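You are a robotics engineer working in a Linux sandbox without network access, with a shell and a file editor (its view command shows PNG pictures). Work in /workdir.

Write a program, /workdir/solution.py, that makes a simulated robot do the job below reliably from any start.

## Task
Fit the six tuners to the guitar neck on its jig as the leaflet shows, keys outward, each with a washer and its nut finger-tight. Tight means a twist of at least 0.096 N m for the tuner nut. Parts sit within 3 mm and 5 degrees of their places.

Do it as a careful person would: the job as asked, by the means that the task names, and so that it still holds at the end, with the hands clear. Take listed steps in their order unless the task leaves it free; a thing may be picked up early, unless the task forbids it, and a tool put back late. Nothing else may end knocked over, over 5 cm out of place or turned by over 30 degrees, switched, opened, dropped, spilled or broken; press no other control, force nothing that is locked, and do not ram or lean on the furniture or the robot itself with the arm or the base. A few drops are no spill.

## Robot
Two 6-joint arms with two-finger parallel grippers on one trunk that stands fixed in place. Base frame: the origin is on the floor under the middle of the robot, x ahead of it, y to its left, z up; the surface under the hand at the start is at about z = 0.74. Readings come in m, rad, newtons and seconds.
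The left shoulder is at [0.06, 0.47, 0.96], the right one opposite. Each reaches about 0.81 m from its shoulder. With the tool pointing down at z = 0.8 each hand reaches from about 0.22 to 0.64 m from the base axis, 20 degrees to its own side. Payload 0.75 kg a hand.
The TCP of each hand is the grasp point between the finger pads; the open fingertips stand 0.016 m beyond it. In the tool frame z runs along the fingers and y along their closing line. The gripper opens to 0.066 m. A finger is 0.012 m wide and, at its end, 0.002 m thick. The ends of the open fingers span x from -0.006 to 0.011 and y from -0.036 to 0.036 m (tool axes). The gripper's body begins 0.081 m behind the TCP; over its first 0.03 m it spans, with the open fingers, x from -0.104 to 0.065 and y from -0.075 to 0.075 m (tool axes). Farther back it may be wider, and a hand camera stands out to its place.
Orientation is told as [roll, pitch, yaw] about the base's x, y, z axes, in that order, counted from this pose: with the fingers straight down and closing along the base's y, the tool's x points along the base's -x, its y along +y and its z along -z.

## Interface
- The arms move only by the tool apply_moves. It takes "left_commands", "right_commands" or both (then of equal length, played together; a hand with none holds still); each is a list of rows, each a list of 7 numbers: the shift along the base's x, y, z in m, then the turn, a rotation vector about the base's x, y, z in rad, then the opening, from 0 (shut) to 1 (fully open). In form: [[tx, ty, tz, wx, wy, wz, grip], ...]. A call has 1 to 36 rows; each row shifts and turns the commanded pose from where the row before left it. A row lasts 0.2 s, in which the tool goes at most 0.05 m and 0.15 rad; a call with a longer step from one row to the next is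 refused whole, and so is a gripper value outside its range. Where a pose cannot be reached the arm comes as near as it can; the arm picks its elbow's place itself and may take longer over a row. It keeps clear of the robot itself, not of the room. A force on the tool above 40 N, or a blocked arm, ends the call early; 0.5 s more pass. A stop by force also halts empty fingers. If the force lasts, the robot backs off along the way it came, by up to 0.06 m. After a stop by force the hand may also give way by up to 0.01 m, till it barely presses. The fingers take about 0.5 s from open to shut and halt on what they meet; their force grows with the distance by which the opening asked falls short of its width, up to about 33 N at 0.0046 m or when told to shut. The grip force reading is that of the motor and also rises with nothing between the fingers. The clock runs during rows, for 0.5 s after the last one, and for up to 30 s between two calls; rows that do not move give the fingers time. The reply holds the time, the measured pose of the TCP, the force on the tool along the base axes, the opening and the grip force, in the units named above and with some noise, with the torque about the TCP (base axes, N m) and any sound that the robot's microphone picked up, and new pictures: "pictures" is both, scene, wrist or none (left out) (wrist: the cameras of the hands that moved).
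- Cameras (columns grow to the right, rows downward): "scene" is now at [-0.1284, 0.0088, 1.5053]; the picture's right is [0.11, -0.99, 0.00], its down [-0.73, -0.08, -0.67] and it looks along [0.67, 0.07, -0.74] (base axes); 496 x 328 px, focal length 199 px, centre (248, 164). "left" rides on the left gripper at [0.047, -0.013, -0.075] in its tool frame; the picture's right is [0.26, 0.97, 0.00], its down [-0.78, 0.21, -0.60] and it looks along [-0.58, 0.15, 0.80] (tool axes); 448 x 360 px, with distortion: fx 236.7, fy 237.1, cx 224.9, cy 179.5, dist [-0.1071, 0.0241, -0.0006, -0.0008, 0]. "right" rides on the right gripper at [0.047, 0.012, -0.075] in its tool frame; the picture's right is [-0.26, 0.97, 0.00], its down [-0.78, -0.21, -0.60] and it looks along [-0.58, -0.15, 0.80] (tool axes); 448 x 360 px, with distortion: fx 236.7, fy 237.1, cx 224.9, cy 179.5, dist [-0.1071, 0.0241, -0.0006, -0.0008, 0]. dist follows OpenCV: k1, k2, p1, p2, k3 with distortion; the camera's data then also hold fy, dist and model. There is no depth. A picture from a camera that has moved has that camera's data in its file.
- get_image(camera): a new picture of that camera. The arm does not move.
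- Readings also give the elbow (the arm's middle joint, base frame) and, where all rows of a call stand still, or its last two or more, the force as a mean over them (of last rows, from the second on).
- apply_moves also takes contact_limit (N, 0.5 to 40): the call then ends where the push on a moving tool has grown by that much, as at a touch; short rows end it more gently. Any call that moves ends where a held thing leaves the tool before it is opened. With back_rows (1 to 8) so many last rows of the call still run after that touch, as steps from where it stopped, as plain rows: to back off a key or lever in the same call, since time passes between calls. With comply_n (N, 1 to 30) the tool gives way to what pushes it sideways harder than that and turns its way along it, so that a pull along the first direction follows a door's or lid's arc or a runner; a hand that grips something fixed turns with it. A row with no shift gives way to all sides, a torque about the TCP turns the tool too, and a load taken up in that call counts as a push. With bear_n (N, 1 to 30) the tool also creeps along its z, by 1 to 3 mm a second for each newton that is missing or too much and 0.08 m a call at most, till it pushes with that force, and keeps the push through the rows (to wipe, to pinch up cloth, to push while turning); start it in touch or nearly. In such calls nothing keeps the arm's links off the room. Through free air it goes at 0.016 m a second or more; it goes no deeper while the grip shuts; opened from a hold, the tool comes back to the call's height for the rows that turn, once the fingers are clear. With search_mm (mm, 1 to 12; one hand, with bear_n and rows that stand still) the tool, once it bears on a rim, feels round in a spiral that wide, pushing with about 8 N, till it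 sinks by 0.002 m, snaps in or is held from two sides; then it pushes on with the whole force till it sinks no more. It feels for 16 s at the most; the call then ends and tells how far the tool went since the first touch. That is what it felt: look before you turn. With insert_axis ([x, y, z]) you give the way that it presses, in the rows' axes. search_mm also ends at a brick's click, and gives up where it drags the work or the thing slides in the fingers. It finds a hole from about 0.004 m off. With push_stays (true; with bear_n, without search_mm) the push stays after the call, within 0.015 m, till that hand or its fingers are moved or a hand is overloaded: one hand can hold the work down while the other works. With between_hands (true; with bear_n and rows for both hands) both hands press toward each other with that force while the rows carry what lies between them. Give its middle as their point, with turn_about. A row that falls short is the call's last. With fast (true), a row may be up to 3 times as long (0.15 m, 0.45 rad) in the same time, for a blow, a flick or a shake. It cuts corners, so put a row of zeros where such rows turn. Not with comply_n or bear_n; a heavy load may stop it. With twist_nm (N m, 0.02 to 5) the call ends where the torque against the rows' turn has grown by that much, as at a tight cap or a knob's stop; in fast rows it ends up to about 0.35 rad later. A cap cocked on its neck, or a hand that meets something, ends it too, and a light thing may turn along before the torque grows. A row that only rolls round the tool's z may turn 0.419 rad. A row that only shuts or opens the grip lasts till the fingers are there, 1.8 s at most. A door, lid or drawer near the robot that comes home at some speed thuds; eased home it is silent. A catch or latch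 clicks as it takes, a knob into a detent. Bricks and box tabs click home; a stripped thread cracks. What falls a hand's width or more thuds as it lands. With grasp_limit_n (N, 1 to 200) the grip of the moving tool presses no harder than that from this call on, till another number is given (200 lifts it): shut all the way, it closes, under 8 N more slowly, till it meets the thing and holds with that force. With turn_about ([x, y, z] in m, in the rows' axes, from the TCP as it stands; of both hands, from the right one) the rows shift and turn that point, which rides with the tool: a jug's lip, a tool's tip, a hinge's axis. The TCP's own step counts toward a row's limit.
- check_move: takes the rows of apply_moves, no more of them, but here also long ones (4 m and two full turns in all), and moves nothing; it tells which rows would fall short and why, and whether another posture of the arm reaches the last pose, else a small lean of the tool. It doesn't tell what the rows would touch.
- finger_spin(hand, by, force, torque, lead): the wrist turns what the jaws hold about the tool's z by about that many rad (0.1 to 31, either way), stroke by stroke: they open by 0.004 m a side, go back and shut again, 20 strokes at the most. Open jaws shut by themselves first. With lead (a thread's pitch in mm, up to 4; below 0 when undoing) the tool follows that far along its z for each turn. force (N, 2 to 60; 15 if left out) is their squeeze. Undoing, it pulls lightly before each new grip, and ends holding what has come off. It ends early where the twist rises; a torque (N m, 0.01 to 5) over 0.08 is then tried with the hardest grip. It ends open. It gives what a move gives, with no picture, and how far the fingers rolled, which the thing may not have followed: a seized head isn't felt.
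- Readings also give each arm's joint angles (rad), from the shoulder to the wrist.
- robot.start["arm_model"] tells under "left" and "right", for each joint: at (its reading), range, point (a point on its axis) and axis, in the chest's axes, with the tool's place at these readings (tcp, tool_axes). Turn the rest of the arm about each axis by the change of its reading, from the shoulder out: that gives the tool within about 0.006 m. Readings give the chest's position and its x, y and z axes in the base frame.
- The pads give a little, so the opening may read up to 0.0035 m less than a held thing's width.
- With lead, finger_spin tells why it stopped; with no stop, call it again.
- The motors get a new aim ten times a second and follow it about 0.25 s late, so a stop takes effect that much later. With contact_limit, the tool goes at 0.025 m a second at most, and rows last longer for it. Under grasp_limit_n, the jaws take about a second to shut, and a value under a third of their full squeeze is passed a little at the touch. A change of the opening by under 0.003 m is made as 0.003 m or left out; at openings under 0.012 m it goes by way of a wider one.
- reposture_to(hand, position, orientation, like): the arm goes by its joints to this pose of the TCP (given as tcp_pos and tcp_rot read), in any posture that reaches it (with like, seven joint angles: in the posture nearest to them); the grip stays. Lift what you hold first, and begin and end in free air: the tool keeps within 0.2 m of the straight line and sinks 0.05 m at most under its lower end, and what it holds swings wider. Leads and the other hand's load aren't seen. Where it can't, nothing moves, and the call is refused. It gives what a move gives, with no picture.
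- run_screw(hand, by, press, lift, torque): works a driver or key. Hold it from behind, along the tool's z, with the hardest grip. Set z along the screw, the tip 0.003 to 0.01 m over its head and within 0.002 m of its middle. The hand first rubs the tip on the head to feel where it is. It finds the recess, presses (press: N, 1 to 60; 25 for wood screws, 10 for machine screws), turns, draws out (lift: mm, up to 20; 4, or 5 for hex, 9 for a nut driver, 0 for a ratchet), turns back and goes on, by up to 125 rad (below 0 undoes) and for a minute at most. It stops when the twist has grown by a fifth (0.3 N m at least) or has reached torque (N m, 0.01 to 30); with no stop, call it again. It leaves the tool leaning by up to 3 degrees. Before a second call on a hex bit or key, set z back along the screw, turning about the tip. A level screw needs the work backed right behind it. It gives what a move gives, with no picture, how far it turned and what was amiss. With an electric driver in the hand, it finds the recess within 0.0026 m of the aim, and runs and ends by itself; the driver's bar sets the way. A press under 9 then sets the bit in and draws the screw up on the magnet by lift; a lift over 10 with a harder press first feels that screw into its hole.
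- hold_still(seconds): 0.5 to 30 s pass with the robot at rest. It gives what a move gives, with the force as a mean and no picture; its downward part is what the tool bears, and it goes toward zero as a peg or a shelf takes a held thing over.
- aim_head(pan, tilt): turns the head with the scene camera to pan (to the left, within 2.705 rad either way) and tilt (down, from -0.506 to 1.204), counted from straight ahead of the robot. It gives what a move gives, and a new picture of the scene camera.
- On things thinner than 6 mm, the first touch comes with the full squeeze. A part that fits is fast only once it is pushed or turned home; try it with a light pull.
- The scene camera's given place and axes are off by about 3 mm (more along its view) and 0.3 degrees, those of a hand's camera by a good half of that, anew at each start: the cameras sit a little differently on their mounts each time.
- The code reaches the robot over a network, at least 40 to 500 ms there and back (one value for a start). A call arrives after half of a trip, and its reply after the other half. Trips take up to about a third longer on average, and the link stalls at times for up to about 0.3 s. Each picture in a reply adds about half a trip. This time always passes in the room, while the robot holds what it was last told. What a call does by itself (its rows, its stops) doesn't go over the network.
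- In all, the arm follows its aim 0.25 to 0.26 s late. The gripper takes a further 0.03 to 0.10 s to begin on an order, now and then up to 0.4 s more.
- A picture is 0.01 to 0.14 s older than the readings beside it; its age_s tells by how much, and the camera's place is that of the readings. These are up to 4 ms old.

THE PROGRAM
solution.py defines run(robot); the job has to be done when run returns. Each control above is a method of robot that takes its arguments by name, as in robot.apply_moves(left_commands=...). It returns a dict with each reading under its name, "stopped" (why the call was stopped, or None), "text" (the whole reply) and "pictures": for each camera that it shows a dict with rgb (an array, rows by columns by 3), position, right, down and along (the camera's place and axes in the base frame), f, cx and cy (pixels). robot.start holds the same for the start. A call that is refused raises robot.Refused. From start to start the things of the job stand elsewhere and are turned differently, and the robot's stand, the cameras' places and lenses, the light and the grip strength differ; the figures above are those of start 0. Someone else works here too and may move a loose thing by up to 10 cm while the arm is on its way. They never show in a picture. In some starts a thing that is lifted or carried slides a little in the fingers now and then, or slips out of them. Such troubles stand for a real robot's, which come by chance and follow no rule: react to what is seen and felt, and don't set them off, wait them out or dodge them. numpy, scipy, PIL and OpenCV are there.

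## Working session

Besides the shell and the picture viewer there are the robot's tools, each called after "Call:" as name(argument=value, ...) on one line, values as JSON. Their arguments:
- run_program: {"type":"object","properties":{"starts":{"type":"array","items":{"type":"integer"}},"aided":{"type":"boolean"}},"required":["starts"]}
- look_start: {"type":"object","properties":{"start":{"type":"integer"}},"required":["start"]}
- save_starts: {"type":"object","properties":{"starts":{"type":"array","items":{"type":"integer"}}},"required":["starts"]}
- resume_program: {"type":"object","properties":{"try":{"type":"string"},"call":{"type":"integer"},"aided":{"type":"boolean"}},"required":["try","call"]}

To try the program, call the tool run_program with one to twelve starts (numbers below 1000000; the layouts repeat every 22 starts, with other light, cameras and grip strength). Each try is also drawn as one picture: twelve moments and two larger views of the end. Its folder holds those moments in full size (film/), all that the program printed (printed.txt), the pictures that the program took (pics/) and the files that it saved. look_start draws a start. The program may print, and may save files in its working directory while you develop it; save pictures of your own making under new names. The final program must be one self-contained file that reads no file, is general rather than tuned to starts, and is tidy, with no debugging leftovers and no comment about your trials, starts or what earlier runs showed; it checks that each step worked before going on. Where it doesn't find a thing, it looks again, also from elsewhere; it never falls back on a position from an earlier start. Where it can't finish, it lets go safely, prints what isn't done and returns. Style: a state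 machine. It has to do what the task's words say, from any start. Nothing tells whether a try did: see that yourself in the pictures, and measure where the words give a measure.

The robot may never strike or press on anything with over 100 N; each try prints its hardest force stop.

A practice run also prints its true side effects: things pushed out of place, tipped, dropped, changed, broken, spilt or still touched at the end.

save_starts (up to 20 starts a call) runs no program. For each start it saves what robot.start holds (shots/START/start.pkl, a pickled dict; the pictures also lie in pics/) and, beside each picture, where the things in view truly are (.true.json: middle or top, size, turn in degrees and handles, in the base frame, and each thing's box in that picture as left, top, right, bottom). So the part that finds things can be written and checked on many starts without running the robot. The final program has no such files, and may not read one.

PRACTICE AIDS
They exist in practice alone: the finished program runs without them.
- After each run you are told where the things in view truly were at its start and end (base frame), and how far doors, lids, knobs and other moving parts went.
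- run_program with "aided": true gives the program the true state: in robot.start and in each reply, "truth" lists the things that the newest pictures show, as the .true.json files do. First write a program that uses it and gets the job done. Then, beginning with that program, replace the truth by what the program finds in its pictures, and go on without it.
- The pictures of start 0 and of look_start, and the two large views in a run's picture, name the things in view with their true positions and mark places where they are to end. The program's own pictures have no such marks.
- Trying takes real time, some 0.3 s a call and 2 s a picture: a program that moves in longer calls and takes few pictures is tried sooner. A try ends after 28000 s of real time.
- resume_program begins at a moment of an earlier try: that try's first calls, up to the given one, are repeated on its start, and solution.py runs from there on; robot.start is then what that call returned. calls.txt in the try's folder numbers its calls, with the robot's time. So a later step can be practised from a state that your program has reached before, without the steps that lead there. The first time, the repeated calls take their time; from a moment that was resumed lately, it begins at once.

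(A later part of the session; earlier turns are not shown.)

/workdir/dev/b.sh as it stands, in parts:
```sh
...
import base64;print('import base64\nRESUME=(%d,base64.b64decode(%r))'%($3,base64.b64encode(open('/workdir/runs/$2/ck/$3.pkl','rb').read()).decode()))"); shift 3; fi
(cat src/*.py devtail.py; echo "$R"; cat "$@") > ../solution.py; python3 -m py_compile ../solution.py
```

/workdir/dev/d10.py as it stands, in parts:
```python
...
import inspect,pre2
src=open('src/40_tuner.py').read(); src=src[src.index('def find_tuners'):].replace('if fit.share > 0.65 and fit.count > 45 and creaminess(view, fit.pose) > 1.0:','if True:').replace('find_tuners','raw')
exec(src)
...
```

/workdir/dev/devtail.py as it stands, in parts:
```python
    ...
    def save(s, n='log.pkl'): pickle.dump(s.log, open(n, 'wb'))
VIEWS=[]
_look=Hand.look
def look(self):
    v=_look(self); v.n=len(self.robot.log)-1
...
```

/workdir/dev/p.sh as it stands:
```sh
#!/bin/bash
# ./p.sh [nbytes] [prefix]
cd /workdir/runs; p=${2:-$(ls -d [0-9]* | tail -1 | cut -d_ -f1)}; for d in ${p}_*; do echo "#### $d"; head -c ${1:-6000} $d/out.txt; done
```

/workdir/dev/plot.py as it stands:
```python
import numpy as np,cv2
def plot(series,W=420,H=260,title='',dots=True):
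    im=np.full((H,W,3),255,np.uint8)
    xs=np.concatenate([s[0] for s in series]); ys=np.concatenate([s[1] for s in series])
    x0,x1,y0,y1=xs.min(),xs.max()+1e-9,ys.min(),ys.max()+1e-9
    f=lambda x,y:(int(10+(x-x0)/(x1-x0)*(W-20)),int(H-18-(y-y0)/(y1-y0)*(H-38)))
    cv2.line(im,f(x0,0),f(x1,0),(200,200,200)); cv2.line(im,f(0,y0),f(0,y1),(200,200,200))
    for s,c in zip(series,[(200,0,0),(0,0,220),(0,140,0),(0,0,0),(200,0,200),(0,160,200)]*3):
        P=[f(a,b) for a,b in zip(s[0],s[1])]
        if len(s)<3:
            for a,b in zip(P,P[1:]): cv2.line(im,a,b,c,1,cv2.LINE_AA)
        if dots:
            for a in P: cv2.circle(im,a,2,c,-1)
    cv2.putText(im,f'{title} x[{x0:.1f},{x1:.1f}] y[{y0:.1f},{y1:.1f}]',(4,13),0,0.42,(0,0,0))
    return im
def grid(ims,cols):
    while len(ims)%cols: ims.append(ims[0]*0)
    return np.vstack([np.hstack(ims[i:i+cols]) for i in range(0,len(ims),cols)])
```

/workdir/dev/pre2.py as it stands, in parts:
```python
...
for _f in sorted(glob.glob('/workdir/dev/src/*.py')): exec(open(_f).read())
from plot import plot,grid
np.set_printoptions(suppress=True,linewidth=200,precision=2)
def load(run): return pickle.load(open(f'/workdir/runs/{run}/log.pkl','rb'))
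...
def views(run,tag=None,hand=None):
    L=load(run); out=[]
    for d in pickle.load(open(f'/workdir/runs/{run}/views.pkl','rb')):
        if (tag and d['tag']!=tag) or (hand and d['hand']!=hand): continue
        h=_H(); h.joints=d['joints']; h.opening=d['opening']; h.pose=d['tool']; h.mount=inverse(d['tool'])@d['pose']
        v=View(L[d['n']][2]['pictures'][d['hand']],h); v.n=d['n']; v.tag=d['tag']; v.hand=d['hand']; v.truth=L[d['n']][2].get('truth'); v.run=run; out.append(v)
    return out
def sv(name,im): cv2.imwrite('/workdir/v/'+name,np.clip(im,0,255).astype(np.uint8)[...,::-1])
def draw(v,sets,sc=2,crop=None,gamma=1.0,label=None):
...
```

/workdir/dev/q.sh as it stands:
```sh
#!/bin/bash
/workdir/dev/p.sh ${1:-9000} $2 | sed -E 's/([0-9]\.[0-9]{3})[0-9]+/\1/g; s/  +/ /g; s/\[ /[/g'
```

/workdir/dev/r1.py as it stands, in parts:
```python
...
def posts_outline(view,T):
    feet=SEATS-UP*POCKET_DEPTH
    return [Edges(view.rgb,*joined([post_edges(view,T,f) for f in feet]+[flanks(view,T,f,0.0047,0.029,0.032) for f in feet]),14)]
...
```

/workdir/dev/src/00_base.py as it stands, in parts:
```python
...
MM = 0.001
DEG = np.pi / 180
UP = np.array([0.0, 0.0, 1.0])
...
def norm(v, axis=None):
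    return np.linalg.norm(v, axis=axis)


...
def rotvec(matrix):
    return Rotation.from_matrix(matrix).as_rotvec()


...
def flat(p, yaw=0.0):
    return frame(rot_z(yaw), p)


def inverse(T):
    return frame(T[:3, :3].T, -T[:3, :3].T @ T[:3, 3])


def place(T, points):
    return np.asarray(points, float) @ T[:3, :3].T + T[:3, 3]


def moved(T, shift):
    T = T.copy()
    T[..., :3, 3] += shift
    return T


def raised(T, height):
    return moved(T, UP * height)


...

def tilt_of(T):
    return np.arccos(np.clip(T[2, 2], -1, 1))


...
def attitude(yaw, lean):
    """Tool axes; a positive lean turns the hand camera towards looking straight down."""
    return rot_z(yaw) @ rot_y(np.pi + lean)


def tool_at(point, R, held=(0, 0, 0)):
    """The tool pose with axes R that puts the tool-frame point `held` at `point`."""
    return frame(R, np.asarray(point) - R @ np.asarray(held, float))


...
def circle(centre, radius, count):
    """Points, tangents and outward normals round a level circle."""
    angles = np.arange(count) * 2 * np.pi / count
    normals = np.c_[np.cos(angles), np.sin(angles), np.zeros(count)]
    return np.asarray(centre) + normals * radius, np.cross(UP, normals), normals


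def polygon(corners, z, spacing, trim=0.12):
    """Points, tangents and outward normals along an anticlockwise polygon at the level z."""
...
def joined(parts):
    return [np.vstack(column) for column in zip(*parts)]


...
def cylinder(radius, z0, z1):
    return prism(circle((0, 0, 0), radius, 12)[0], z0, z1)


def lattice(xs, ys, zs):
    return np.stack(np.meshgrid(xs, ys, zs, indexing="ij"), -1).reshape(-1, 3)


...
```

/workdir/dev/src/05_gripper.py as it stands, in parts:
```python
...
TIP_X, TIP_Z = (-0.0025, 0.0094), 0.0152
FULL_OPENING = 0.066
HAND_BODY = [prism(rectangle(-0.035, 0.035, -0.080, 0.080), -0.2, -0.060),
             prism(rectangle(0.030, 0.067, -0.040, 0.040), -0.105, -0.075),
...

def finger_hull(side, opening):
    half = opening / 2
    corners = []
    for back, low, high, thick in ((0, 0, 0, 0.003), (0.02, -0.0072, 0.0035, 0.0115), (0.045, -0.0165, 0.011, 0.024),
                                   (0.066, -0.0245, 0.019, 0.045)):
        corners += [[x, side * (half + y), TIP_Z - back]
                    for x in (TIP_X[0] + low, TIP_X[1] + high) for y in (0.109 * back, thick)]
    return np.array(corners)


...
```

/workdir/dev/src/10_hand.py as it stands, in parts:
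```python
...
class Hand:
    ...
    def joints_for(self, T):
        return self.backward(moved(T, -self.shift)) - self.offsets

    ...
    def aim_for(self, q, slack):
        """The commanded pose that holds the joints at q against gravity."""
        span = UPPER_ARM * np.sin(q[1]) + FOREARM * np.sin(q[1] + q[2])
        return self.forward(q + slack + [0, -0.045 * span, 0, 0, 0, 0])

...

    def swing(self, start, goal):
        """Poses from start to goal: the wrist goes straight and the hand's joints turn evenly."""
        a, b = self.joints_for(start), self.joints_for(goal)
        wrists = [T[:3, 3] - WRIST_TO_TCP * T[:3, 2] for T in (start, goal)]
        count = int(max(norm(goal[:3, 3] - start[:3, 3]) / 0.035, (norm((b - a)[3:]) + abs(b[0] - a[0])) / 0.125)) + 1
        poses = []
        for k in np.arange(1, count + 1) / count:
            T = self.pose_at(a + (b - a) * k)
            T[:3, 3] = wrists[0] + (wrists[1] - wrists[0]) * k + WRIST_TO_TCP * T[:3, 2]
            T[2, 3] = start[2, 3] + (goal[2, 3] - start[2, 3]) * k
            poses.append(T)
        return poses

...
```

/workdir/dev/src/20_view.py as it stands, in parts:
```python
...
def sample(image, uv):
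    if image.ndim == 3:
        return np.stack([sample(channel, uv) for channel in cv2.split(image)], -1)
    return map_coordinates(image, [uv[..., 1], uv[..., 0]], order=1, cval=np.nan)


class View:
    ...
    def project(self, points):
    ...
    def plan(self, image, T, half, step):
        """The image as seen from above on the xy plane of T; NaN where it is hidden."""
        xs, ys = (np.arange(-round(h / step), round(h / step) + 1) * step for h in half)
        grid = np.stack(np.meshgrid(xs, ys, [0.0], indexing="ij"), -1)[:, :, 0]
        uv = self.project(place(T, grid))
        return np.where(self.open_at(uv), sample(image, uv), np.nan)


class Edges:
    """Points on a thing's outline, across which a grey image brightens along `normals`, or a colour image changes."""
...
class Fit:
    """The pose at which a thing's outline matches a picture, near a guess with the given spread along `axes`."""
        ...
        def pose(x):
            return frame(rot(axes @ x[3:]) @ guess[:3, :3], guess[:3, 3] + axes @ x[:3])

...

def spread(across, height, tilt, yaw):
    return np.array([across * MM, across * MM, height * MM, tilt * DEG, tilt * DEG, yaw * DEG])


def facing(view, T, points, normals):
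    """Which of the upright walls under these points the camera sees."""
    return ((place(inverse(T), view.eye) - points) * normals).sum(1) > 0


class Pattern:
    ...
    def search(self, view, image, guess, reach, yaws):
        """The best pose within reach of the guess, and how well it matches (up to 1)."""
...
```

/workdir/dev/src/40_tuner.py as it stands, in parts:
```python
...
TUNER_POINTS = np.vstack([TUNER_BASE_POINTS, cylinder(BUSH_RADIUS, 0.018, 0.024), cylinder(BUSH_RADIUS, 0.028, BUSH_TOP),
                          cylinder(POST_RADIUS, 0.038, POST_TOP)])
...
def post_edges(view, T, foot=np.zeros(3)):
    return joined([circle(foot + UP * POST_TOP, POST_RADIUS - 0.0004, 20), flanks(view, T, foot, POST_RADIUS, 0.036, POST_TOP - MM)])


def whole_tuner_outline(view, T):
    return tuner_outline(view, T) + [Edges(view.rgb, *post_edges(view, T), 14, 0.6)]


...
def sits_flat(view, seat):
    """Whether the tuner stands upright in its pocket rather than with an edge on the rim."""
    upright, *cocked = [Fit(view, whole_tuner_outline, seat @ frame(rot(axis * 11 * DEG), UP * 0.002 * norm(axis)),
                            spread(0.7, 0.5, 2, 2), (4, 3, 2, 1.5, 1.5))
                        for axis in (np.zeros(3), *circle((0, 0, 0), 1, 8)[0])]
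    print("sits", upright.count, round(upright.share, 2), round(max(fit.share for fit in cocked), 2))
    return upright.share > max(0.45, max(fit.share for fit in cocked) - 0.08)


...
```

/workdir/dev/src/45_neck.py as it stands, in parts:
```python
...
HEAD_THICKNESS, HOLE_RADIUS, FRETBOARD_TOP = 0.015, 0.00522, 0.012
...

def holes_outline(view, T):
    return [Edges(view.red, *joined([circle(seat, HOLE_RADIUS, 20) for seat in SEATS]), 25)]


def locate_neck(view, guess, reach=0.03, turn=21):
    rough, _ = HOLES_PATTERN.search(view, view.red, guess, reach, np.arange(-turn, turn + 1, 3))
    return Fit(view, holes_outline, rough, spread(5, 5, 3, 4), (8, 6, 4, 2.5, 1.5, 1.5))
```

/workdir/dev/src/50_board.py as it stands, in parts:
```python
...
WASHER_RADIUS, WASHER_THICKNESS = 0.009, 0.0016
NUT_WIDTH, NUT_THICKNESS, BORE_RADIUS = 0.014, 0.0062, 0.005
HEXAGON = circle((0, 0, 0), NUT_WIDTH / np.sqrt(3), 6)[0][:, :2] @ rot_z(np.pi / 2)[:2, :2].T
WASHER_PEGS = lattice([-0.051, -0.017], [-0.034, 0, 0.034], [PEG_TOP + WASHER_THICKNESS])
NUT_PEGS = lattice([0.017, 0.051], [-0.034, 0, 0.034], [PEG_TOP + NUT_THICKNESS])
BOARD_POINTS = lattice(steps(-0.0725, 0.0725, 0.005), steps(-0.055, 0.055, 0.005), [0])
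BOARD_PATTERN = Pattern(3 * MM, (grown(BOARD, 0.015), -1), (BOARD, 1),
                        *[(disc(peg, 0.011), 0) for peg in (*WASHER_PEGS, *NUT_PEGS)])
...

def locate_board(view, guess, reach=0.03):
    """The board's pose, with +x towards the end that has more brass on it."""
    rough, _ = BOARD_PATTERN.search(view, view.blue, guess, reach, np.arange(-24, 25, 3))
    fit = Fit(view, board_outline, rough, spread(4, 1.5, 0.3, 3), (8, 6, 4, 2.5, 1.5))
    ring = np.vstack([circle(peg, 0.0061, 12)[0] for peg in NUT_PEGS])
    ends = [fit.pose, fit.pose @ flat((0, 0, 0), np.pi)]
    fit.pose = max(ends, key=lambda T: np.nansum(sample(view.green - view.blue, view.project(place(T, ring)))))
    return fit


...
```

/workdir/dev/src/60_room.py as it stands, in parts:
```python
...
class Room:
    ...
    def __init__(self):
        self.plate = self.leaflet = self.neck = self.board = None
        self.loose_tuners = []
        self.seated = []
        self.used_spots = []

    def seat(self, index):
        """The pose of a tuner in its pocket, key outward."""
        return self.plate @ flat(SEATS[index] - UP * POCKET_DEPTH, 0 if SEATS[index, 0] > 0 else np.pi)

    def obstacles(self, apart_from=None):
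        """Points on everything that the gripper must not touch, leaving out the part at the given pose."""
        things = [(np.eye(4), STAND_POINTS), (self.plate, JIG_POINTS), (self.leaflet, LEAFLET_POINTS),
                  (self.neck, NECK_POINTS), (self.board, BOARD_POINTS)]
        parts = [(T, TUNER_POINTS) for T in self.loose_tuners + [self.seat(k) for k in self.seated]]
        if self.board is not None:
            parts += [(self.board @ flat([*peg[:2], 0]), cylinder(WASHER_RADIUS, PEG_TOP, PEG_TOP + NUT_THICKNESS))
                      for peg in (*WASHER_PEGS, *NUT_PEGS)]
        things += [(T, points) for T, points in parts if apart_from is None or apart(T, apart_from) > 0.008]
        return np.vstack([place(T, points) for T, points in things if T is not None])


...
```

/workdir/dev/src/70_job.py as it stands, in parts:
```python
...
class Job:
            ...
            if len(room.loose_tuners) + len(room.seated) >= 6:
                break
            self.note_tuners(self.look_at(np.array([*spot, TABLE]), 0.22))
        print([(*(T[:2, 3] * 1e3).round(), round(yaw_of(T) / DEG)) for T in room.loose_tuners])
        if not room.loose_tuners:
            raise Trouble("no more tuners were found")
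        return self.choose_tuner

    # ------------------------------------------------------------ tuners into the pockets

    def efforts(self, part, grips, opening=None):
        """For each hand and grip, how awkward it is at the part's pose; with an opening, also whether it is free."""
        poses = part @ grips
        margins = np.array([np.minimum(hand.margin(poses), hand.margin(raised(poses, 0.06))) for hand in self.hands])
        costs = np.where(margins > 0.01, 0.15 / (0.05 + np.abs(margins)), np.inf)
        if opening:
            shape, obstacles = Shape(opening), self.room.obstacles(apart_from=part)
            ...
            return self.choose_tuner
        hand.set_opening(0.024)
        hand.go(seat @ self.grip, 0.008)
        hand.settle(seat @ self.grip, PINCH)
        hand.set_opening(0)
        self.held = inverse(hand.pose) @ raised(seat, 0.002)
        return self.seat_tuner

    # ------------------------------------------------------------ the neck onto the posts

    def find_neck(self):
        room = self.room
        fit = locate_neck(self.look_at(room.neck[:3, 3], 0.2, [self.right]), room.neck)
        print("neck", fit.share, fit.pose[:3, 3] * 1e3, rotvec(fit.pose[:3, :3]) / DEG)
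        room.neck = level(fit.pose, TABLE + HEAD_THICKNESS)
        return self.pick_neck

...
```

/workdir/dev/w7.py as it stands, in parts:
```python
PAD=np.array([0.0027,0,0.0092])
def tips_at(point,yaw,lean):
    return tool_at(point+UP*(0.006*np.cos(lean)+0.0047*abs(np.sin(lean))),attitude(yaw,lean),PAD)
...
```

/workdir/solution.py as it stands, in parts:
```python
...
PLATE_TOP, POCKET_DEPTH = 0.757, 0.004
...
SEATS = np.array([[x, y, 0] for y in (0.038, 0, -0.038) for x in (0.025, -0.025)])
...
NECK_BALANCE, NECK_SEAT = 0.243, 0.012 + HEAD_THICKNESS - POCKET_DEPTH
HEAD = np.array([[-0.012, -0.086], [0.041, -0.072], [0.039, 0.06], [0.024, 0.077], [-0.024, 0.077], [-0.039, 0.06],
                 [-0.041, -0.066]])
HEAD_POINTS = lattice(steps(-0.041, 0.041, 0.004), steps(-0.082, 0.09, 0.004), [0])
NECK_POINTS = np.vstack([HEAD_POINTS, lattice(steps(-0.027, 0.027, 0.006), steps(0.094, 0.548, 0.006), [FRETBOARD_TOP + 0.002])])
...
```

```bash
cd /workdir/dev && ./q.sh 9000 024; cat > n2.py <<'E'
from pre2 import *
V=views('024_start7'); print([(v.n,v.tag,v.hand) for v in V])
ims=[draw(v,[],3,((0.39,-0.032,0.785),85),0.9) for v in (V[-12],V[-8],V[-4],V[-1])]
sv('t.png',grid(ims,2))
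E
python3 n2.py
```

```text
#### 024_start7
== find_neck [299]
neck 1.0 [261.62 90.84 755.32] [-0.06 -0.13 2.62]
== pick_neck [301]
 neck 1.0 [261.55 90.86 755.23] [-0.03 -0.26 2.54] vs guess [-0.06 0.02 0.23] op 60.1
 [306] ["left hand out of reach, approached as far as the arm can: row 4 (row 4: the arm would meet the robot's body; short by 0.005 m and 0.0 rad)"]
 neck 1.0 [260.36 90.59 755.27] [0.05 -0.12 2.63] vs guess [-1.2 -0.27 0.27] op 45.9
== lift_neck [309]
tool [252.2 330.93 772.73] [-0.1 0.38 0.3 ] [3.3, -4.1, -11.8] [-0.02, -0.03, 0.09]
 neck 1.0 [262.99 88.67 766.09] [-0.53 -0.65 2.99] vs guess [0.26 -0.24 0.77] op 45.9
tool [251.8 332.57 779.99] [0.27 0.37 0.1 ] [3.3, -1.4, -11.8] [-0.08, -0.04, -0.08]
 neck 1.0 [261.47 90.46 771.61] [-0.25 -0.8 2.75] vs guess [0.02 -0.11 0.57] op 45.9
tool [249.98 333.05 788.21] [0.39 0.73 0.22] [-0.2, -1.0, -11.7] [-0.04, -0.07, 0.04]
 neck 1.0 [260.28 91.03 779.44] [0.15 -0.16 2.85] vs guess [0.16 -0.06 0.77] op 45.9
tool [248.72 333.63 795.21] [0.54 1. 0.24] [-1.7, 1.2, -11.6] [-0.03, -0.09, -0.08]
 neck 1.0 [259.49 91.7 785.87] [0.19 0.24 2.9 ] vs guess [0.59 0. 0.87] op 45.9
 neck 0.98 [262.18 90.52 788.03] [0.05 -0.18 3.04] vs guess [3.28 -1.18 3.03] op 45.9
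== carry_neck [319]
plate 0.582 [0.11 -0.1 0.24] [-0.04 0.01 -0.39]
 neck 0.98 [391.17 -39.06 823.72] [-0.05 0.67 -0.38] vs guess [-1.02 2.06 -3.52] op 45.9
== lower_neck [324]
34 True [8.1, -7.6, -9.1]
 neck 0.96 [393.07 -40.57 813.14] [0.37 0.99 -0.88] vs guess [-0.89 0.01 -0.17] op 45.9
29 False [5.3, -5.3, -5.6]
 neck 0.96 [394.59 -40.56 809.05] [0.31 0.45 -0.88] vs guess [0.36 0.12 -0.1 ] op 45.9
24 True [-5.6, 5.8, -5.5]
 neck 0.96 [393.82 -40.59 804.66] [0.64 0.86 -0.78] vs guess [-0.43 -0.08 0.18] op 45.9
21 False [4.5, -6.5, -6.1]
 neck 0.96 [394.13 -40.5 801.71] [0.08 0.57 -0.68] vs guess [0.12 0.59 0.9 ] op 45.9
18 False [-5.8, 5.8, -4.6]
 neck 0.93 [392.28 -39.59 801.53] [-0.92 0.75 -0.59] vs guess [-0.44 -1. 5.4 ] op 45.9
15 False [1.9, -4.7, 4.3]
 neck 0.99 [396.33 -41.53 802.35] [-2.49 0.22 -0.46] vs guess [0.43 0.72 4.55] op 45.9
12 False [-0.1, 0.2, 11.5]
 neck 0.98 [395.34 -41.24 801.44] [-2.45 -0.24 -0.55] vs guess [-1.23 0.81 3.08] op 44.0
9 False [-7.6, 8.0, -1.9]
 neck 0.42 [392.68 -39.88 779.82] [-2.08 1.5 -0.13] vs guess [-0.46 -0.48 -5.55] op 44.0
6 False [-2.7, -0.6, -9.8]
 neck 0.48 [393.27 -39.47 779.51] [-0.99 2.5 -0.29] vs guess [0.06 0.77 -3.23] op 44.0
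3 False [-0.7, 2.5, -11.1]
 neck 0.5 [393.2 -40.57 780.76] [1.85 2.33 -0.98] vs guess [-0.28 -0.78 -0.56] op 44.0
0 False [4.8, -6.6, -6.3]
 neck 0.51 [395.43 -40.48 780.98] [0.99 1.92 -0.87] vs guess [1.77 0.08 0.87] op 44.0
-3 False [2.7, -2.1, 0.3]
 neck 0.36 [395.13 -39.44 779.86] [-0.31 0.55 -0.68] vs guess [-0.55 0.48 1.89] op 44.0
 neck 0.47 [395.65 -39.63 780.34] [0.9 -0.87 -0.5 ] vs guess [1.46 0.81 0.1 ] op 44.0
 neck 0.47 [395.51 -39.61 779.9 ] [0.17 -0.45 -0.57] vs guess [1.32 0.83 -0.34] op 62.0
[{'name': 'guitar neck', 'centre': [0.394, 0.197, 0.778], 'size': [0.633, 0.082, 0.028], 'yaw': -90.0, 'tilt': 0, 'foot_top_z': [0.764, 0.791]}] [(0, [0.752, 0.795]), (0, [0.752, 0.795]), (0, [0.752, 0.795]), (0, [0.752, 0.795]), (0, [0.752, 0.795]), (0, [0.752, 0.795])]
== choose_washer [390]
[(2, 'find_neck', 'right'), (4, 'pick_neck', 'right'), (10, 'pick_neck', 'right'), (12, 'lift_neck', 'right'), (14, 'lift_neck', 'right'), (16, 'lift_neck', 'right'), (18, 'lift_neck', 'right'), (20, 'lift_neck', 'right'), (22, 'carry_neck', 'right'), (25, 'carry_neck', 'right'), (30, 'lower_neck', 'right'), (41, 'lower_neck', 'right'), (51, 'lower_neck', 'right'), (62, 'lower_neck', 'right'), (65, 'lower_neck', 'right'), (68, 'lower_neck', 'right'), (71, 'lower_neck', 'right'), (74, 'lower_neck', 'right'), (77, 'lower_neck', 'right'), (80, 'lower_neck', 'right'), (83, 'lower_neck', 'right'), (86, 'lower_neck', 'right'), (88, 'lower_neck', 'right'), (91, 'lower_neck', 'right')]
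```

View /workdir/v/t.png

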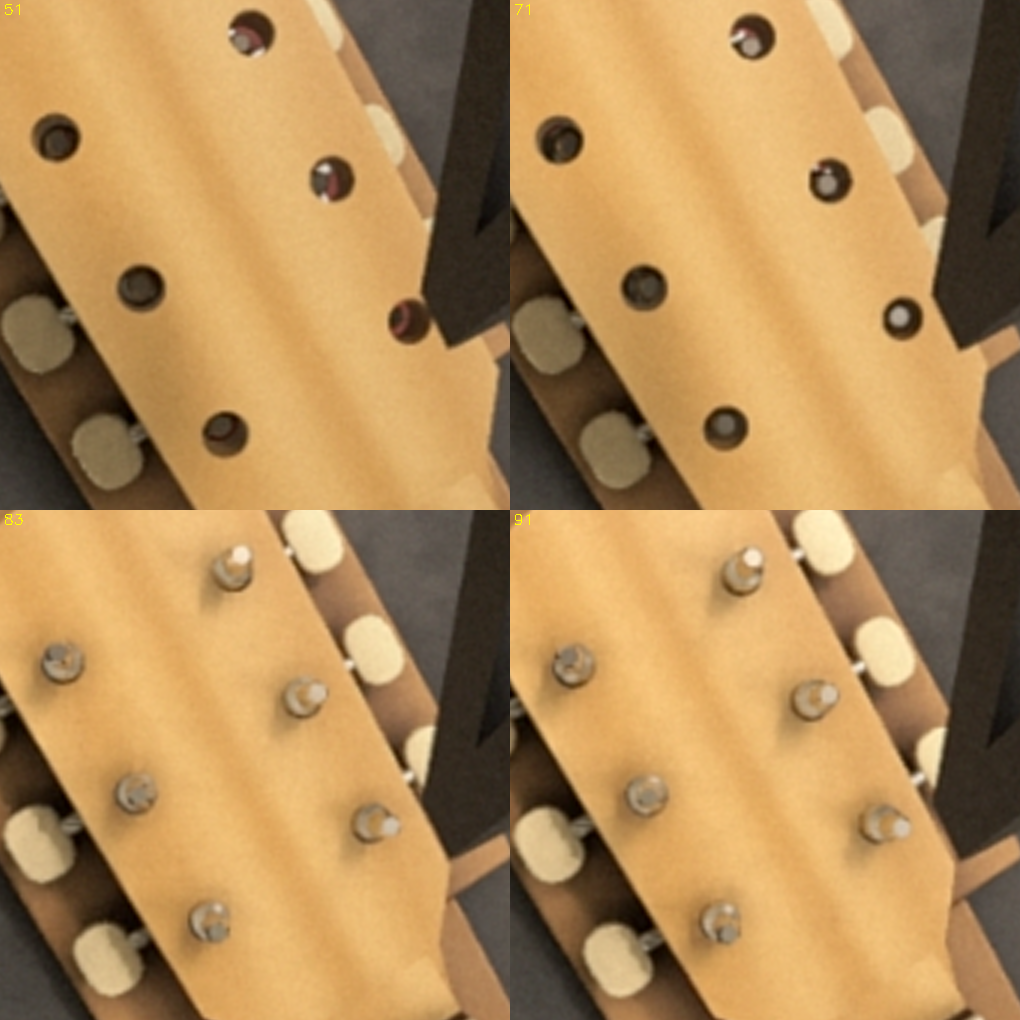

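```bash
cd /workdir/dev && cat > n3.py <<'E'
from pre2 import *
V=views('024_start7'); ims=[]
G={2:[261.6,90.8,755.3],4:[261.6,90.8,755.3],25:[391.2,-39,823.7],51:[393.8,-40.6,804.7]}
for v in V:
    if v.n in G:
        f=locate_neck(v,flat(np.array(G[v.n])*MM),0.01,6); print(v.n,f.share,place(inverse(f.pose),v.eye)*1e3)
        P=np.stack([v.plan(c,f.pose,(0.055,0.11),0.00025) for c in (v.red,v.green,v.blue)],-1); P=np.nan_to_num(P)
        for y in (-60,-40,-20,0,20,40,55):
            row=P[:,int((y+110)*4)-2:int((y+110)*4)+3].mean(1); g=norm(row[3:]-row[:-3],1); xs=(np.arange(len(g))+1.5)/4-55
            print('   y',y,[float(xs[(k:=np.flatnonzero((xs*s>35)&(xs*s<45)))][g[k].argmax()]) for s in(-1,1)],end='')
        print()
        P=np.ascontiguousarray(P.astype(np.uint8)); cv2.polylines(P,[np.round((HEAD[:,::-1]+[0.11,0.055])*4000).astype(np.int32)],True,(0,255,0),1); ims.append(P)
sv('t.png',grid(ims,2))
E
python3 n3.py
```

```text
2 1.0 [ 28.12  -7.71 194.23]
   y -60 [-40.875, 40.875]   y -40 [-40.625, 40.875]   y -20 [-40.375, 40.625]   y 0 [-39.875, 40.375]   y 20 [-39.625, 39.625]   y 40 [-39.625, 39.375]   y 55 [-39.125, 39.375]
4 1.0 [ 28.12  -7.8  194.67]
   y -60 [-40.875, 41.125]   y -40 [-40.625, 40.875]   y -20 [-40.375, 40.375]   y 0 [-40.125, 40.125]   y 20 [-39.625, 39.875]   y 40 [-39.625, 39.625]   y 55 [-39.125, 39.125]
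25 0.98 [ 27.02 -14.46 136.61]
   y -60 [-40.875, 40.625]   y -40 [-40.625, 40.625]   y -20 [-40.125, 40.375]   y 0 [-37.375, 40.125]   y 20 [-44.875, 39.625]   y 40 [-44.875, 39.375]   y 55 [-39.125, 39.125]
51 0.9646017699115044 [ 22.48 -11.21 157.36]
   y -60 [-40.875, 40.875]   y -40 [-42.875, 40.625]   y -20 [-40.125, 40.375]   y 0 [-44.875, 40.125]   y 20 [-36.375, 39.875]   y 40 [-44.875, 39.375]   y 55 [-36.875, 39.125]
```

View /workdir/v/t.png

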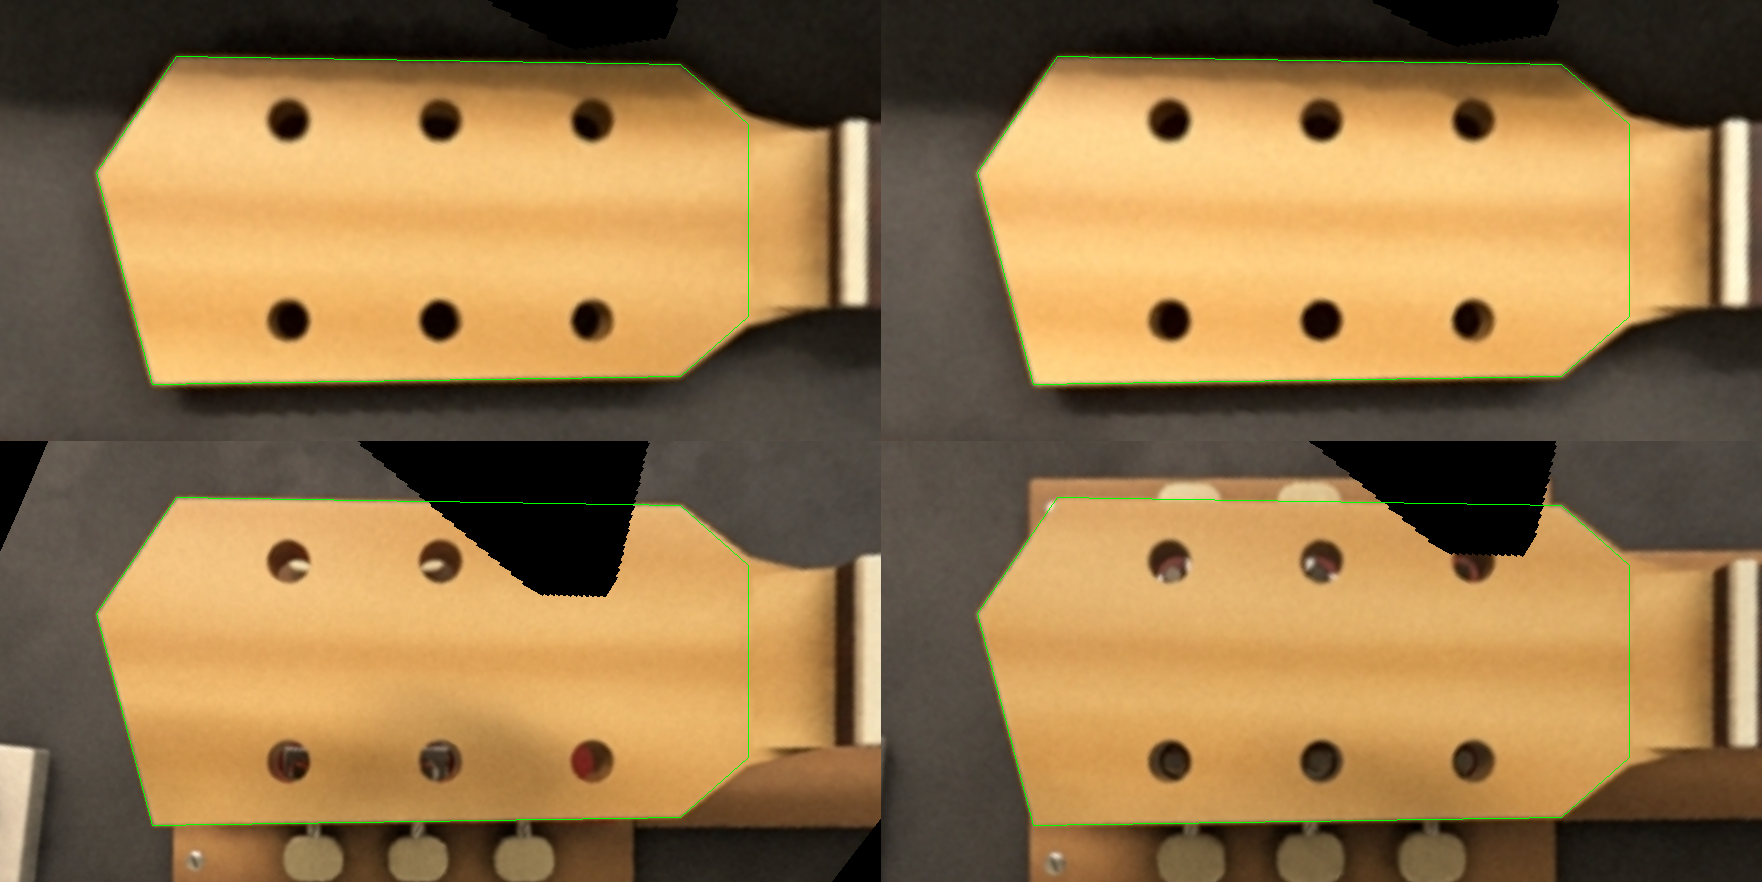

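```bash
cd /workdir/dev && python3 - <<'E'
import re
def sub(f,a,b):
    s=open(f).read(); assert a in s,(f,a); open(f,'w').write(s.replace(a,b))
s=open('src/70_job.py').read()
s=s.replace('print(','trace(')
i=s.index('    # ------------------------------------------------------------ tuners into the pockets')
j=s.index('    # ------------------------------------------------------------ the neck onto the posts')
open('src/70_job.py','w').write(s[:i]); open('src/71_tuners.py','w').write(s[i:j])
sub('src/40_tuner.py','print("sits"','trace("sits"')
sub('devtail.py','VIEWS=[]\n','VIEWS=[]\ntrace=print\n')
sub('pre2.py','from plot import','trace=print\nfrom plot import')
sub('src/00_base.py','''def tilt_of(T):''','''def heading(T):
    """A tool pose's yaw, whatever its lean."""
    return np.arctan2(-T[0, 1], T[1, 1])


def tilt_of(T):''')
sub('src/20_view.py','''def spread(across''','''def best_fit(view, outline, guesses, freedom):
    return max((Fit(view, outline, guess, freedom, (3, 2, 1.5, 1.5)) for guess in guesses), key=lambda fit: fit.count)


def around(guess, reach, step=1.5 * MM):
    """The guess shifted level over a round grid."""
    shifts = lattice(*[np.arange(-(reach // step), reach // step + 1) * step] * 2, [0])
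    return [moved(guess, shift) for shift in shifts if norm(shift) < reach + step / 2]


def spread(across''')
sub('src/45_neck.py','''def holes_outline(view, T):
    return [Edges(view.red, *joined([circle(seat, HOLE_RADIUS, 20) for seat in SEATS]), 25)]
''','''def head_outline(view, T):
    points, tangents, normals = polygon(HEAD, 0, 0.003)
    rim = ~facing(view, T, points, normals) & (points[:, 1] < 0.07)
    return [Edges(view.red, *joined([circle(seat, HOLE_RADIUS, 20) for seat in SEATS]), 25),
            Edges(view.rgb, points[rim], tangents[rim], normals[rim], 20)]
''')
sub('src/45_neck.py','Fit(view, holes_outline, rough','Fit(view, head_outline, rough')
sub('src/40_tuner.py','''def whole_tuner_outline''','''def posts_outline(view, T):
    return [Edges(view.rgb, *joined([post_edges(view, T, seat - UP * POCKET_DEPTH) for seat in SEATS]), 14)]


def whole_tuner_outline''')
E
cat > n4.py <<'E'
from pre2 import *
V=views('024_start7')
goal=flat([0.3945,-0.0402,0.779],-0.4*DEG)
for v in V[10:]:
    f=best_fit(v,head_outline,[raised(goal,h*MM) for h in range(0,45,4)],spread(2,3,1.5,0.7))
    print(v.n,f.count,'%.2f'%f.share,(f.pose[:3,3]-goal[:3,3])*1e3,rotvec(f.pose[:3,:3])/DEG)
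E
python3 n4.py; python3 - <<'E'
import pickle,glob
for r in sorted(glob.glob('/workdir/runs/0*/log.pkl')):
    try: L=pickle.load(open(r,'rb'))
    except Exception as e: continue
    c=[e for e in L if e[0]=='check_move']
    if c: print(r,len(c),[ {k:str(v)[:300] for k,v in e[2].items()} for e in c[:2]]); break
E
```

```text
/workdir/runs/021_start10/log.pkl 16 [{'stopped': 'None', 'text': 'every row is in reach', 'every row is in reach': '', 'truth': "[{'name': 'guitar neck', 'centre': [0.227, 0.4, 0.754], 'size': [0.633, 0.082, 0.028], 'yaw': -87.0, 'tilt': 0, 'foot_top_z': [0.74, 0.767]}, {'name': 'tuner', 'centre': [0.496, 0.077, 0.762], 'size': [0.022, 0.049, 0.043], 'yaw': -12.0, 'tilt': 0, 'foot_top_z': [0.74, 0.783]}, {'name': 'tuner', 'ce", 'pictures': '{}'}, {'stopped': 'None', 'text': 'every row is in reach', 'every row is in reach': '', 'truth': "[{'name': 'guitar neck', 'centre': [0.227, 0.4, 0.754], 'size': [0.633, 0.082, 0.028], 'yaw': -87.0, 'tilt': 0, 'foot_top_z': [0.74, 0.767]}, {'name': 'tuner', 'centre': [0.496, 0.077, 0.762], 'size': [0.022, 0.049, 0.043], 'yaw': -12.0, 'tilt': 0, 'foot_top_z': [0.74, 0.783]}, {'name': 'tuner', 'ce", 'pictures': '{}'}]Traceback (most recent call last):
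  File "/workdir/dev/n4.py", line 1, in <module>
    from pre2 import *
  File "/workdir/dev/pre2.py", line 2, in <module>
    for _f in sorted(glob.glob('/workdir/dev/src/*.py')): exec(open(_f).read())
                                                          ~~~~^^^^^^^^^^^^^^^^^
  File "<string>", line 3
    def efforts(self, part, grips, opening=None):
IndentationError: unexpected indent
```

```bash
cd /workdir/dev && sed -i "s|^for _f in sorted(glob.glob('/workdir/dev/src/\*.py')): exec(open(_f).read())|exec(''.join(open(_f).read() for _f in sorted(glob.glob('/workdir/dev/src/*.py'))))|" pre2.py && python3 n4.py; python3 - <<'E'
import pickle,glob
L=pickle.load(open('/workdir/runs/021_start10/log.pkl','rb'))
for e in L:
    if e[0]=='check_move': print(e[2]['text'][:260])
E
cat g1.py; grep -h "neck" ../runs/022_*/out.txt | head -20
```

```text
30 205 0.96 [-1.39 -0.4  34.39] [ 0.76  1.23 -0.9 ]
41 211 0.96 [ 0.14 -0.37 30.14] [ 0.4   0.35 -0.89]
51 217 0.97 [-0.61 -0.4  25.82] [ 0.69  0.56 -0.77]
62 216 0.96 [-0.32 -0.32 22.93] [ 0.24  0.48 -0.7 ]
65 208 0.94 [-2.17  0.57 22.72] [-0.6   0.66 -0.61]
68 231 0.99 [ 1.87 -1.37 23.47] [-2.24  0.11 -0.48]
71 230 0.99 [ 0.9  -1.08 22.59] [-2.24 -0.32 -0.57]
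74 150 0.64 [-1.26  0.55  1.48] [ 0.03 -0.14 -0.34]
77 153 0.65 [-0.84  0.68  3.38] [ 0.9   0.53 -0.57]
80 155 0.66 [-0.77 -0.27  4.24] [ 1.94  0.93 -0.67]
83 169 0.71 [0.27 0.14 2.57] [ 0.42  0.67 -0.79]
86 163 0.68 [0.09 0.86 1.13] [-0.07 -0.64 -0.5 ]
88 162 0.68 [0.45 0.93 0.85] [-0.16 -0.58 -0.44]
91 166 0.70 [0.35 0.88 0.77] [-0.09 -0.6  -0.47]
every row is in reach
every row is in reach
left hand would fall short: row 10, 11, 12, 13 (row 10: the arm would meet the robot's body; short by 0.009 m and 0.0 rad; no clear posture reaches the last pose from here; it does with the tool turned by [-0.192, 0.175, 0.0] rad about the base axes)
left hand would fall short: row 7, 8, 9, 10, 11, 12, 13 (row 7: the arm would meet the robot's body; short by 0.009 m and 0.0 rad; no clear posture reaches the last pose from here; it does with the tool turned by [-0.035, 0.524, -0.017] rad about the base axes
every row is in reach
every row is in reach
left hand would fall short: row 10, 11, 12, 13 (row 10: the arm would meet the robot's body; short by 0.01 m and 0.0 rad; no clear posture reaches the last pose from here; it does with the tool turned by [0.0, 0.262, 0.0] rad about the base axes)
left hand would fall short: row 7, 8, 9, 10, 11, 12, 13 (row 7: the arm would meet the robot's body; short by 0.012 m and 0.0 rad; no clear posture reaches the last pose from here; it does with the tool turned by [-0.017, 0.524, -0.017] rad about the base axes
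every row is in reach
every row is in reach
left hand would fall short: row 8, 9, 10, 11, 12, 13 (row 8: the arm would meet the robot's body; short by 0.01 m and 0.0 rad; no clear posture reaches the last pose from here; it does with the tool turned by [-0.192, 0.175, 0.0] rad about the base axes)
left hand would fall short: row 5, 6, 7, 8, 9, 10, 11, 12, 13 (row 5: the arm would meet the robot's body; short by 0.013 m and 0.0 rad; no clear posture reaches the last pose from here; it does with the tool turned by [-0.017, 0.524, 0.0] rad about the base a
every row is in reach
every row is in reach
left hand would fall short: row 8, 9, 10, 11, 12, 13 (row 8: the arm would meet the robot's body; short by 0.006 m and 0.0 rad; no clear posture reaches the last pose from here; it does with the tool turned by [-0.017, 0.262, 0.0] rad about the base axes)
left hand would fall short: row 5, 6, 7, 8, 9, 10, 11, 12, 13 (row 5: the arm would meet the robot's body; short by 0.011 m and 0.0 rad; no clear posture reaches the last pose from here; it does with the tool turned by [-0.017, 0.524, 0.0] rad about the base a
@dev
def run(robot):
    H,park,plate=setup(robot); hand=H['left']
    robot.aim_head(pan=0.0,tilt=0.9)
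    TAG[0]='stand'
    for p,yaw,lean in (([0.22,0.25,0.86],90,-10),([0.30,0.25,0.82],90,-25),([0.33,0.2,0.80],130,-35),([0.33,0.25,0.86],170,0),([0.26,0.25,0.90],170,20),([0.22,0.3,0.87],-90,0)):
        T=frame(attitude(yaw*DEG,lean*DEG),p); print('margin',hand.margin(T))
        if hand.margin(T)>-0.3: hand.travel(T,0.88); hand.look()
    for y in (0.25,0.44):
      for yaw in (90,-90):
        T=frame(attitude(yaw*DEG,0),[0.30,y,0.88]); hand.travel(T,0.88); print(y,yaw,hand.joints)
        for x in (0.26,0.245,0.23,0.215):
            r=robot.check_move(left_commands=[[x-0.30,0,0,0,0,0,1]]+[[0,0,-0.01,0,0,0,1]]*12)
            print(x,r['text'][:420].replace('\n',' | '))
    hand.travel(park['left'],0.9)
    hand=H['right']
    for lean in (-45,-60):
        T=tool_at([0.40,-0.4,0.84],attitude(20*DEG,lean*DEG)); hand.travel(T,0.86); T=tool_at([0.66,-0.3,0.84],attitude(16*DEG,lean*DEG)); hand.travel(T,0.86)
        for k in range(14):
            r=hand.send([[0.01,0.0027,0,0,0,0,1]]); P=hand.pose; print(lean,round(norm(P[:2,3]-hand.shoulder[:2])*1e3),round(P[2,3]*1e3),round(tilt_of(P)/DEG),hand.joints.round(3)*1000,[l[:150] for l in r['text'].split('\n') if 'short' in l or 'reach' in l])
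            if r['stopped']: break
neck 0.9833333333333333 [ 220.5  -130.85  755.35] -8.001996692281068
neck 0.8 [382.05  45.04 754.6 ] 1.5424065759252048
neck 1.0 [325.2  157.36 755.09] -8.60054575659265
neck 0.9 [ 255.77 -111.75  754.36] -2.5721078068803416
neck 0.9833333333333333 [294.92  68.11 755.02] 0.3301963984133548
neck 1.0 [272.5   91.48 755.61] -1.3458132733833894
neck 1.0 [230.19 153.01 755.61] -0.14579806471440065
neck 1.0 [274.28  94.03 754.81] -6.094006881640965
```

```bash
cd /workdir/dev && python3 - <<'E'
def sub(f,a,b):
    s=open(f).read(); assert a in s,(f,a); open(f,'w').write(s.replace(a,b))
sub('src/10_hand.py','''    def swing(self''','''    def allows(self, T):
        """Whether the robot would let the tool go from here to the pose."""
        aim, new = self.aim_for(self.joints, self.slack), self.aim_for(self.joints_for(T), 0)
        row = [*(new - aim)[:3, 3], *rotvec(new[:3, :3] @ aim[:3, :3].T), self.grip]
        return "short" not in self.robot.check_move(**{self.name + "_commands": [np.round(row, 4).tolist()]})["text"]

    def swing(self''')
sub('src/05_gripper.py','''def finger_hull(''','''def tips_at(point, yaw, lean):
    """The tool pose with the pads either side of the upright through the point, and the fingers' lowest corner level with it."""
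    return tool_at(point + UP * 0.006 * (np.cos(lean) + abs(np.sin(lean))), attitude(yaw, lean), PAD)


def finger_hull(''')
sub('src/05_gripper.py','FULL_OPENING = 0.066\n','PAD = np.array([0.0034, 0, 0.0092])\nFULL_OPENING, FULL_GRIP = 0.066, 200\n')
sub('src/50_board.py','NUT_WIDTH, NUT_THICKNESS, BORE_RADIUS = 0.014, 0.0062, 0.005','NUT_WIDTH, NUT_THICKNESS, BORE_RADIUS, THREAD_PITCH = 0.014, 0.0063, 0.005, 0.001')
sub('src/50_board.py','''    """The board's pose, with +x towards the end that has more brass on it."""
    rough, _ = BOARD_PATTERN.search(view, view.blue, guess, reach, np.arange(-24, 25, 3))
    fit = Fit(view, board_outline, rough, spread(4, 1.5, 0.3, 3), (8, 6, 4, 2.5, 1.5))
    ring = np.vstack([circle(peg, 0.0061, 12)[0] for peg in NUT_PEGS])
    ends = [fit.pose, fit.pose @ flat((0, 0, 0), np.pi)]
    fit.pose = max(ends, key=lambda T: np.nansum(sample(view.green - view.blue, view.project(place(T, ring)))))
    return fit
''','''    rough, _ = BOARD_PATTERN.search(view, view.blue, guess, reach, np.arange(-36, 37, 3))
    return Fit(view, board_outline, rough, spread(4, 1.5, 0.3, 3), (8, 6, 4, 2.5, 1.5))


def brass_end_ahead(view, board):
    """The full board's pose, turned so that +x points to the nuts."""
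    rings = np.vstack([circle(peg, 0.0061, 12)[0] for peg in NUT_PEGS])
    return max([board, board @ flat((0, 0, 0), np.pi)],
               key=lambda T: np.nansum(sample(view.green - view.blue, view.project(place(T, rings)))))
''')
sub('src/50_board.py','def locate_board(view, guess, reach=0.03)','def locate_board(view, guess, reach=0.11)')
s=open('src/50_board.py').read().rstrip('\n')+'''


class Ring:
    """A kind of part that goes from a peg of the board over a post."""

    def __init__(self, name, pegs, outline, width, thickness, reach_down, azimuths, release):
        self.name, self.pegs, self.outline, self.width, self.thickness = name, pegs, outline, width, thickness
        self.release = release
        self.opening = width + 0.012
        self.body = cylinder(WASHER_RADIUS, -thickness, 0)
        self.leans, azimuths = lattice(RING_LEANS, azimuths, [0]).T[:2]
        self.grips = np.array([tips_at(-UP * reach_down, a * DEG, lean * DEG) for lean, a in zip(self.leans, azimuths)])

    def locate(self, view, guess, reach):
        return best_fit(view, self.outline, around(guess, reach), spread(2, 0.5, 1.5, 5))


RING_LEANS = [0, 12, 22, 30, -12, -22, -30, -36, -41, -45, -48, -51]
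HEAD_FACE = NECK_SEAT + POCKET_DEPTH
WASHER_TOP = HEAD_FACE + WASHER_THICKNESS
LOOSE_NUT_TOP, TIGHT_NUT_TOP = 0.0402, WASHER_TOP + NUT_THICKNESS
WASHER = Ring("washer", WASHER_PEGS, washer_outline, 2 * WASHER_RADIUS, WASHER_THICKNESS, 0.004, range(0, 360, 10), 0.032)
NUT = Ring("nut", NUT_PEGS, nut_outline, NUT_WIDTH, NUT_THICKNESS, 0.005, range(30, 360, 60), LOOSE_NUT_TOP)


'''
open('src/50_board.py','w').write(s)
sub('src/60_room.py','''        self.seated = []
        self.used_spots = []
''','''        self.used_spots = []
        self.neck_on = False
        self.seated, self.washers, self.tight = [], [], []
''')
sub('src/60_room.py','''        parts = [(T, TUNER_POINTS) for T in self.loose_tuners + [self.seat(k) for k in self.seated]]
''','''        parts = [(T, TUNER_POINTS) for T in self.loose_tuners + [self.seat(k) for k in self.seated]]
        parts += [(self.seat(k), cylinder(WASHER_RADIUS, WASHER_TOP, TIGHT_NUT_TOP)) for k in self.tight]
        if self.neck_on:
            parts += [(self.neck @ flat(seat), HEAD_POINTS[norm(HEAD_POINTS - seat, 1) < 0.024] - seat) for seat in SEATS]
''')
sub('src/60_room.py','''                  (self.neck, NECK_POINTS), (self.board, BOARD_POINTS)]''','''                  (self.neck, NECK_POINTS), (self.board, BOARD_POINTS)]''')
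E
sed -n 1,45p src/60_room.py
```

```text
# ---------------------------------------------------------------- what stands where

STAND_POINTS = np.vstack([lattice([STAND_FRONT + 0.008], steps(-0.7, 0.7, 0.008), steps(0.77, STAND_TOP + 0.008, 0.012)),
                          lattice([0.08, 0.11, 0.14], steps(-0.7, 0.7, 0.02), [STAND_TOP + 0.008])])
LEAFLET_POINTS = np.array([[LEAFLET_SLOPE * z - 0.008, y, z] for y in steps(-LEAFLET_SIZE[0] - 0.008, LEAFLET_SIZE[0] + 0.008, 0.012)
                           for z in steps(0, LEAFLET_SIZE[1] + 0.008, 0.012)])


class Room:
    """The last seen poses of the things on the table."""

    def __init__(self):
        self.plate = self.leaflet = self.neck = self.board = None
        self.loose_tuners = []
        self.used_spots = []
        self.neck_on = False
        self.seated, self.washers, self.tight = [], [], []

    def seat(self, index):
        """The pose of a tuner in its pocket, key outward."""
        return self.plate @ flat(SEATS[index] - UP * POCKET_DEPTH, 0 if SEATS[index, 0] > 0 else np.pi)

    def obstacles(self, apart_from=None):
        """Points on everything that the gripper must not touch, leaving out the part at the given pose."""
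        things = [(np.eye(4), STAND_POINTS), (self.plate, JIG_POINTS), (self.leaflet, LEAFLET_POINTS),
                  (self.neck, NECK_POINTS), (self.board, BOARD_POINTS)]
        parts = [(T, TUNER_POINTS) for T in self.loose_tuners + [self.seat(k) for k in self.seated]]
        parts += [(self.seat(k), cylinder(WASHER_RADIUS, WASHER_TOP, TIGHT_NUT_TOP)) for k in self.tight]
        if self.neck_on:
            parts += [(self.neck @ flat(seat), HEAD_POINTS[norm(HEAD_POINTS - seat, 1) < 0.024] - seat) for seat in SEATS]
        if self.board is not None:
            parts += [(self.board @ flat([*peg[:2], 0]), cylinder(WASHER_RADIUS, PEG_TOP, PEG_TOP + NUT_THICKNESS))
                      for peg in (*WASHER_PEGS, *NUT_PEGS)]
        things += [(T, points) for T, points in parts if apart_from is None or apart(T, apart_from) > 0.008]
        return np.vstack([place(T, points) for T, points in things if T is not None])


def apart(A, B):
    return norm(A[:2, 3] - B[:2, 3])
```

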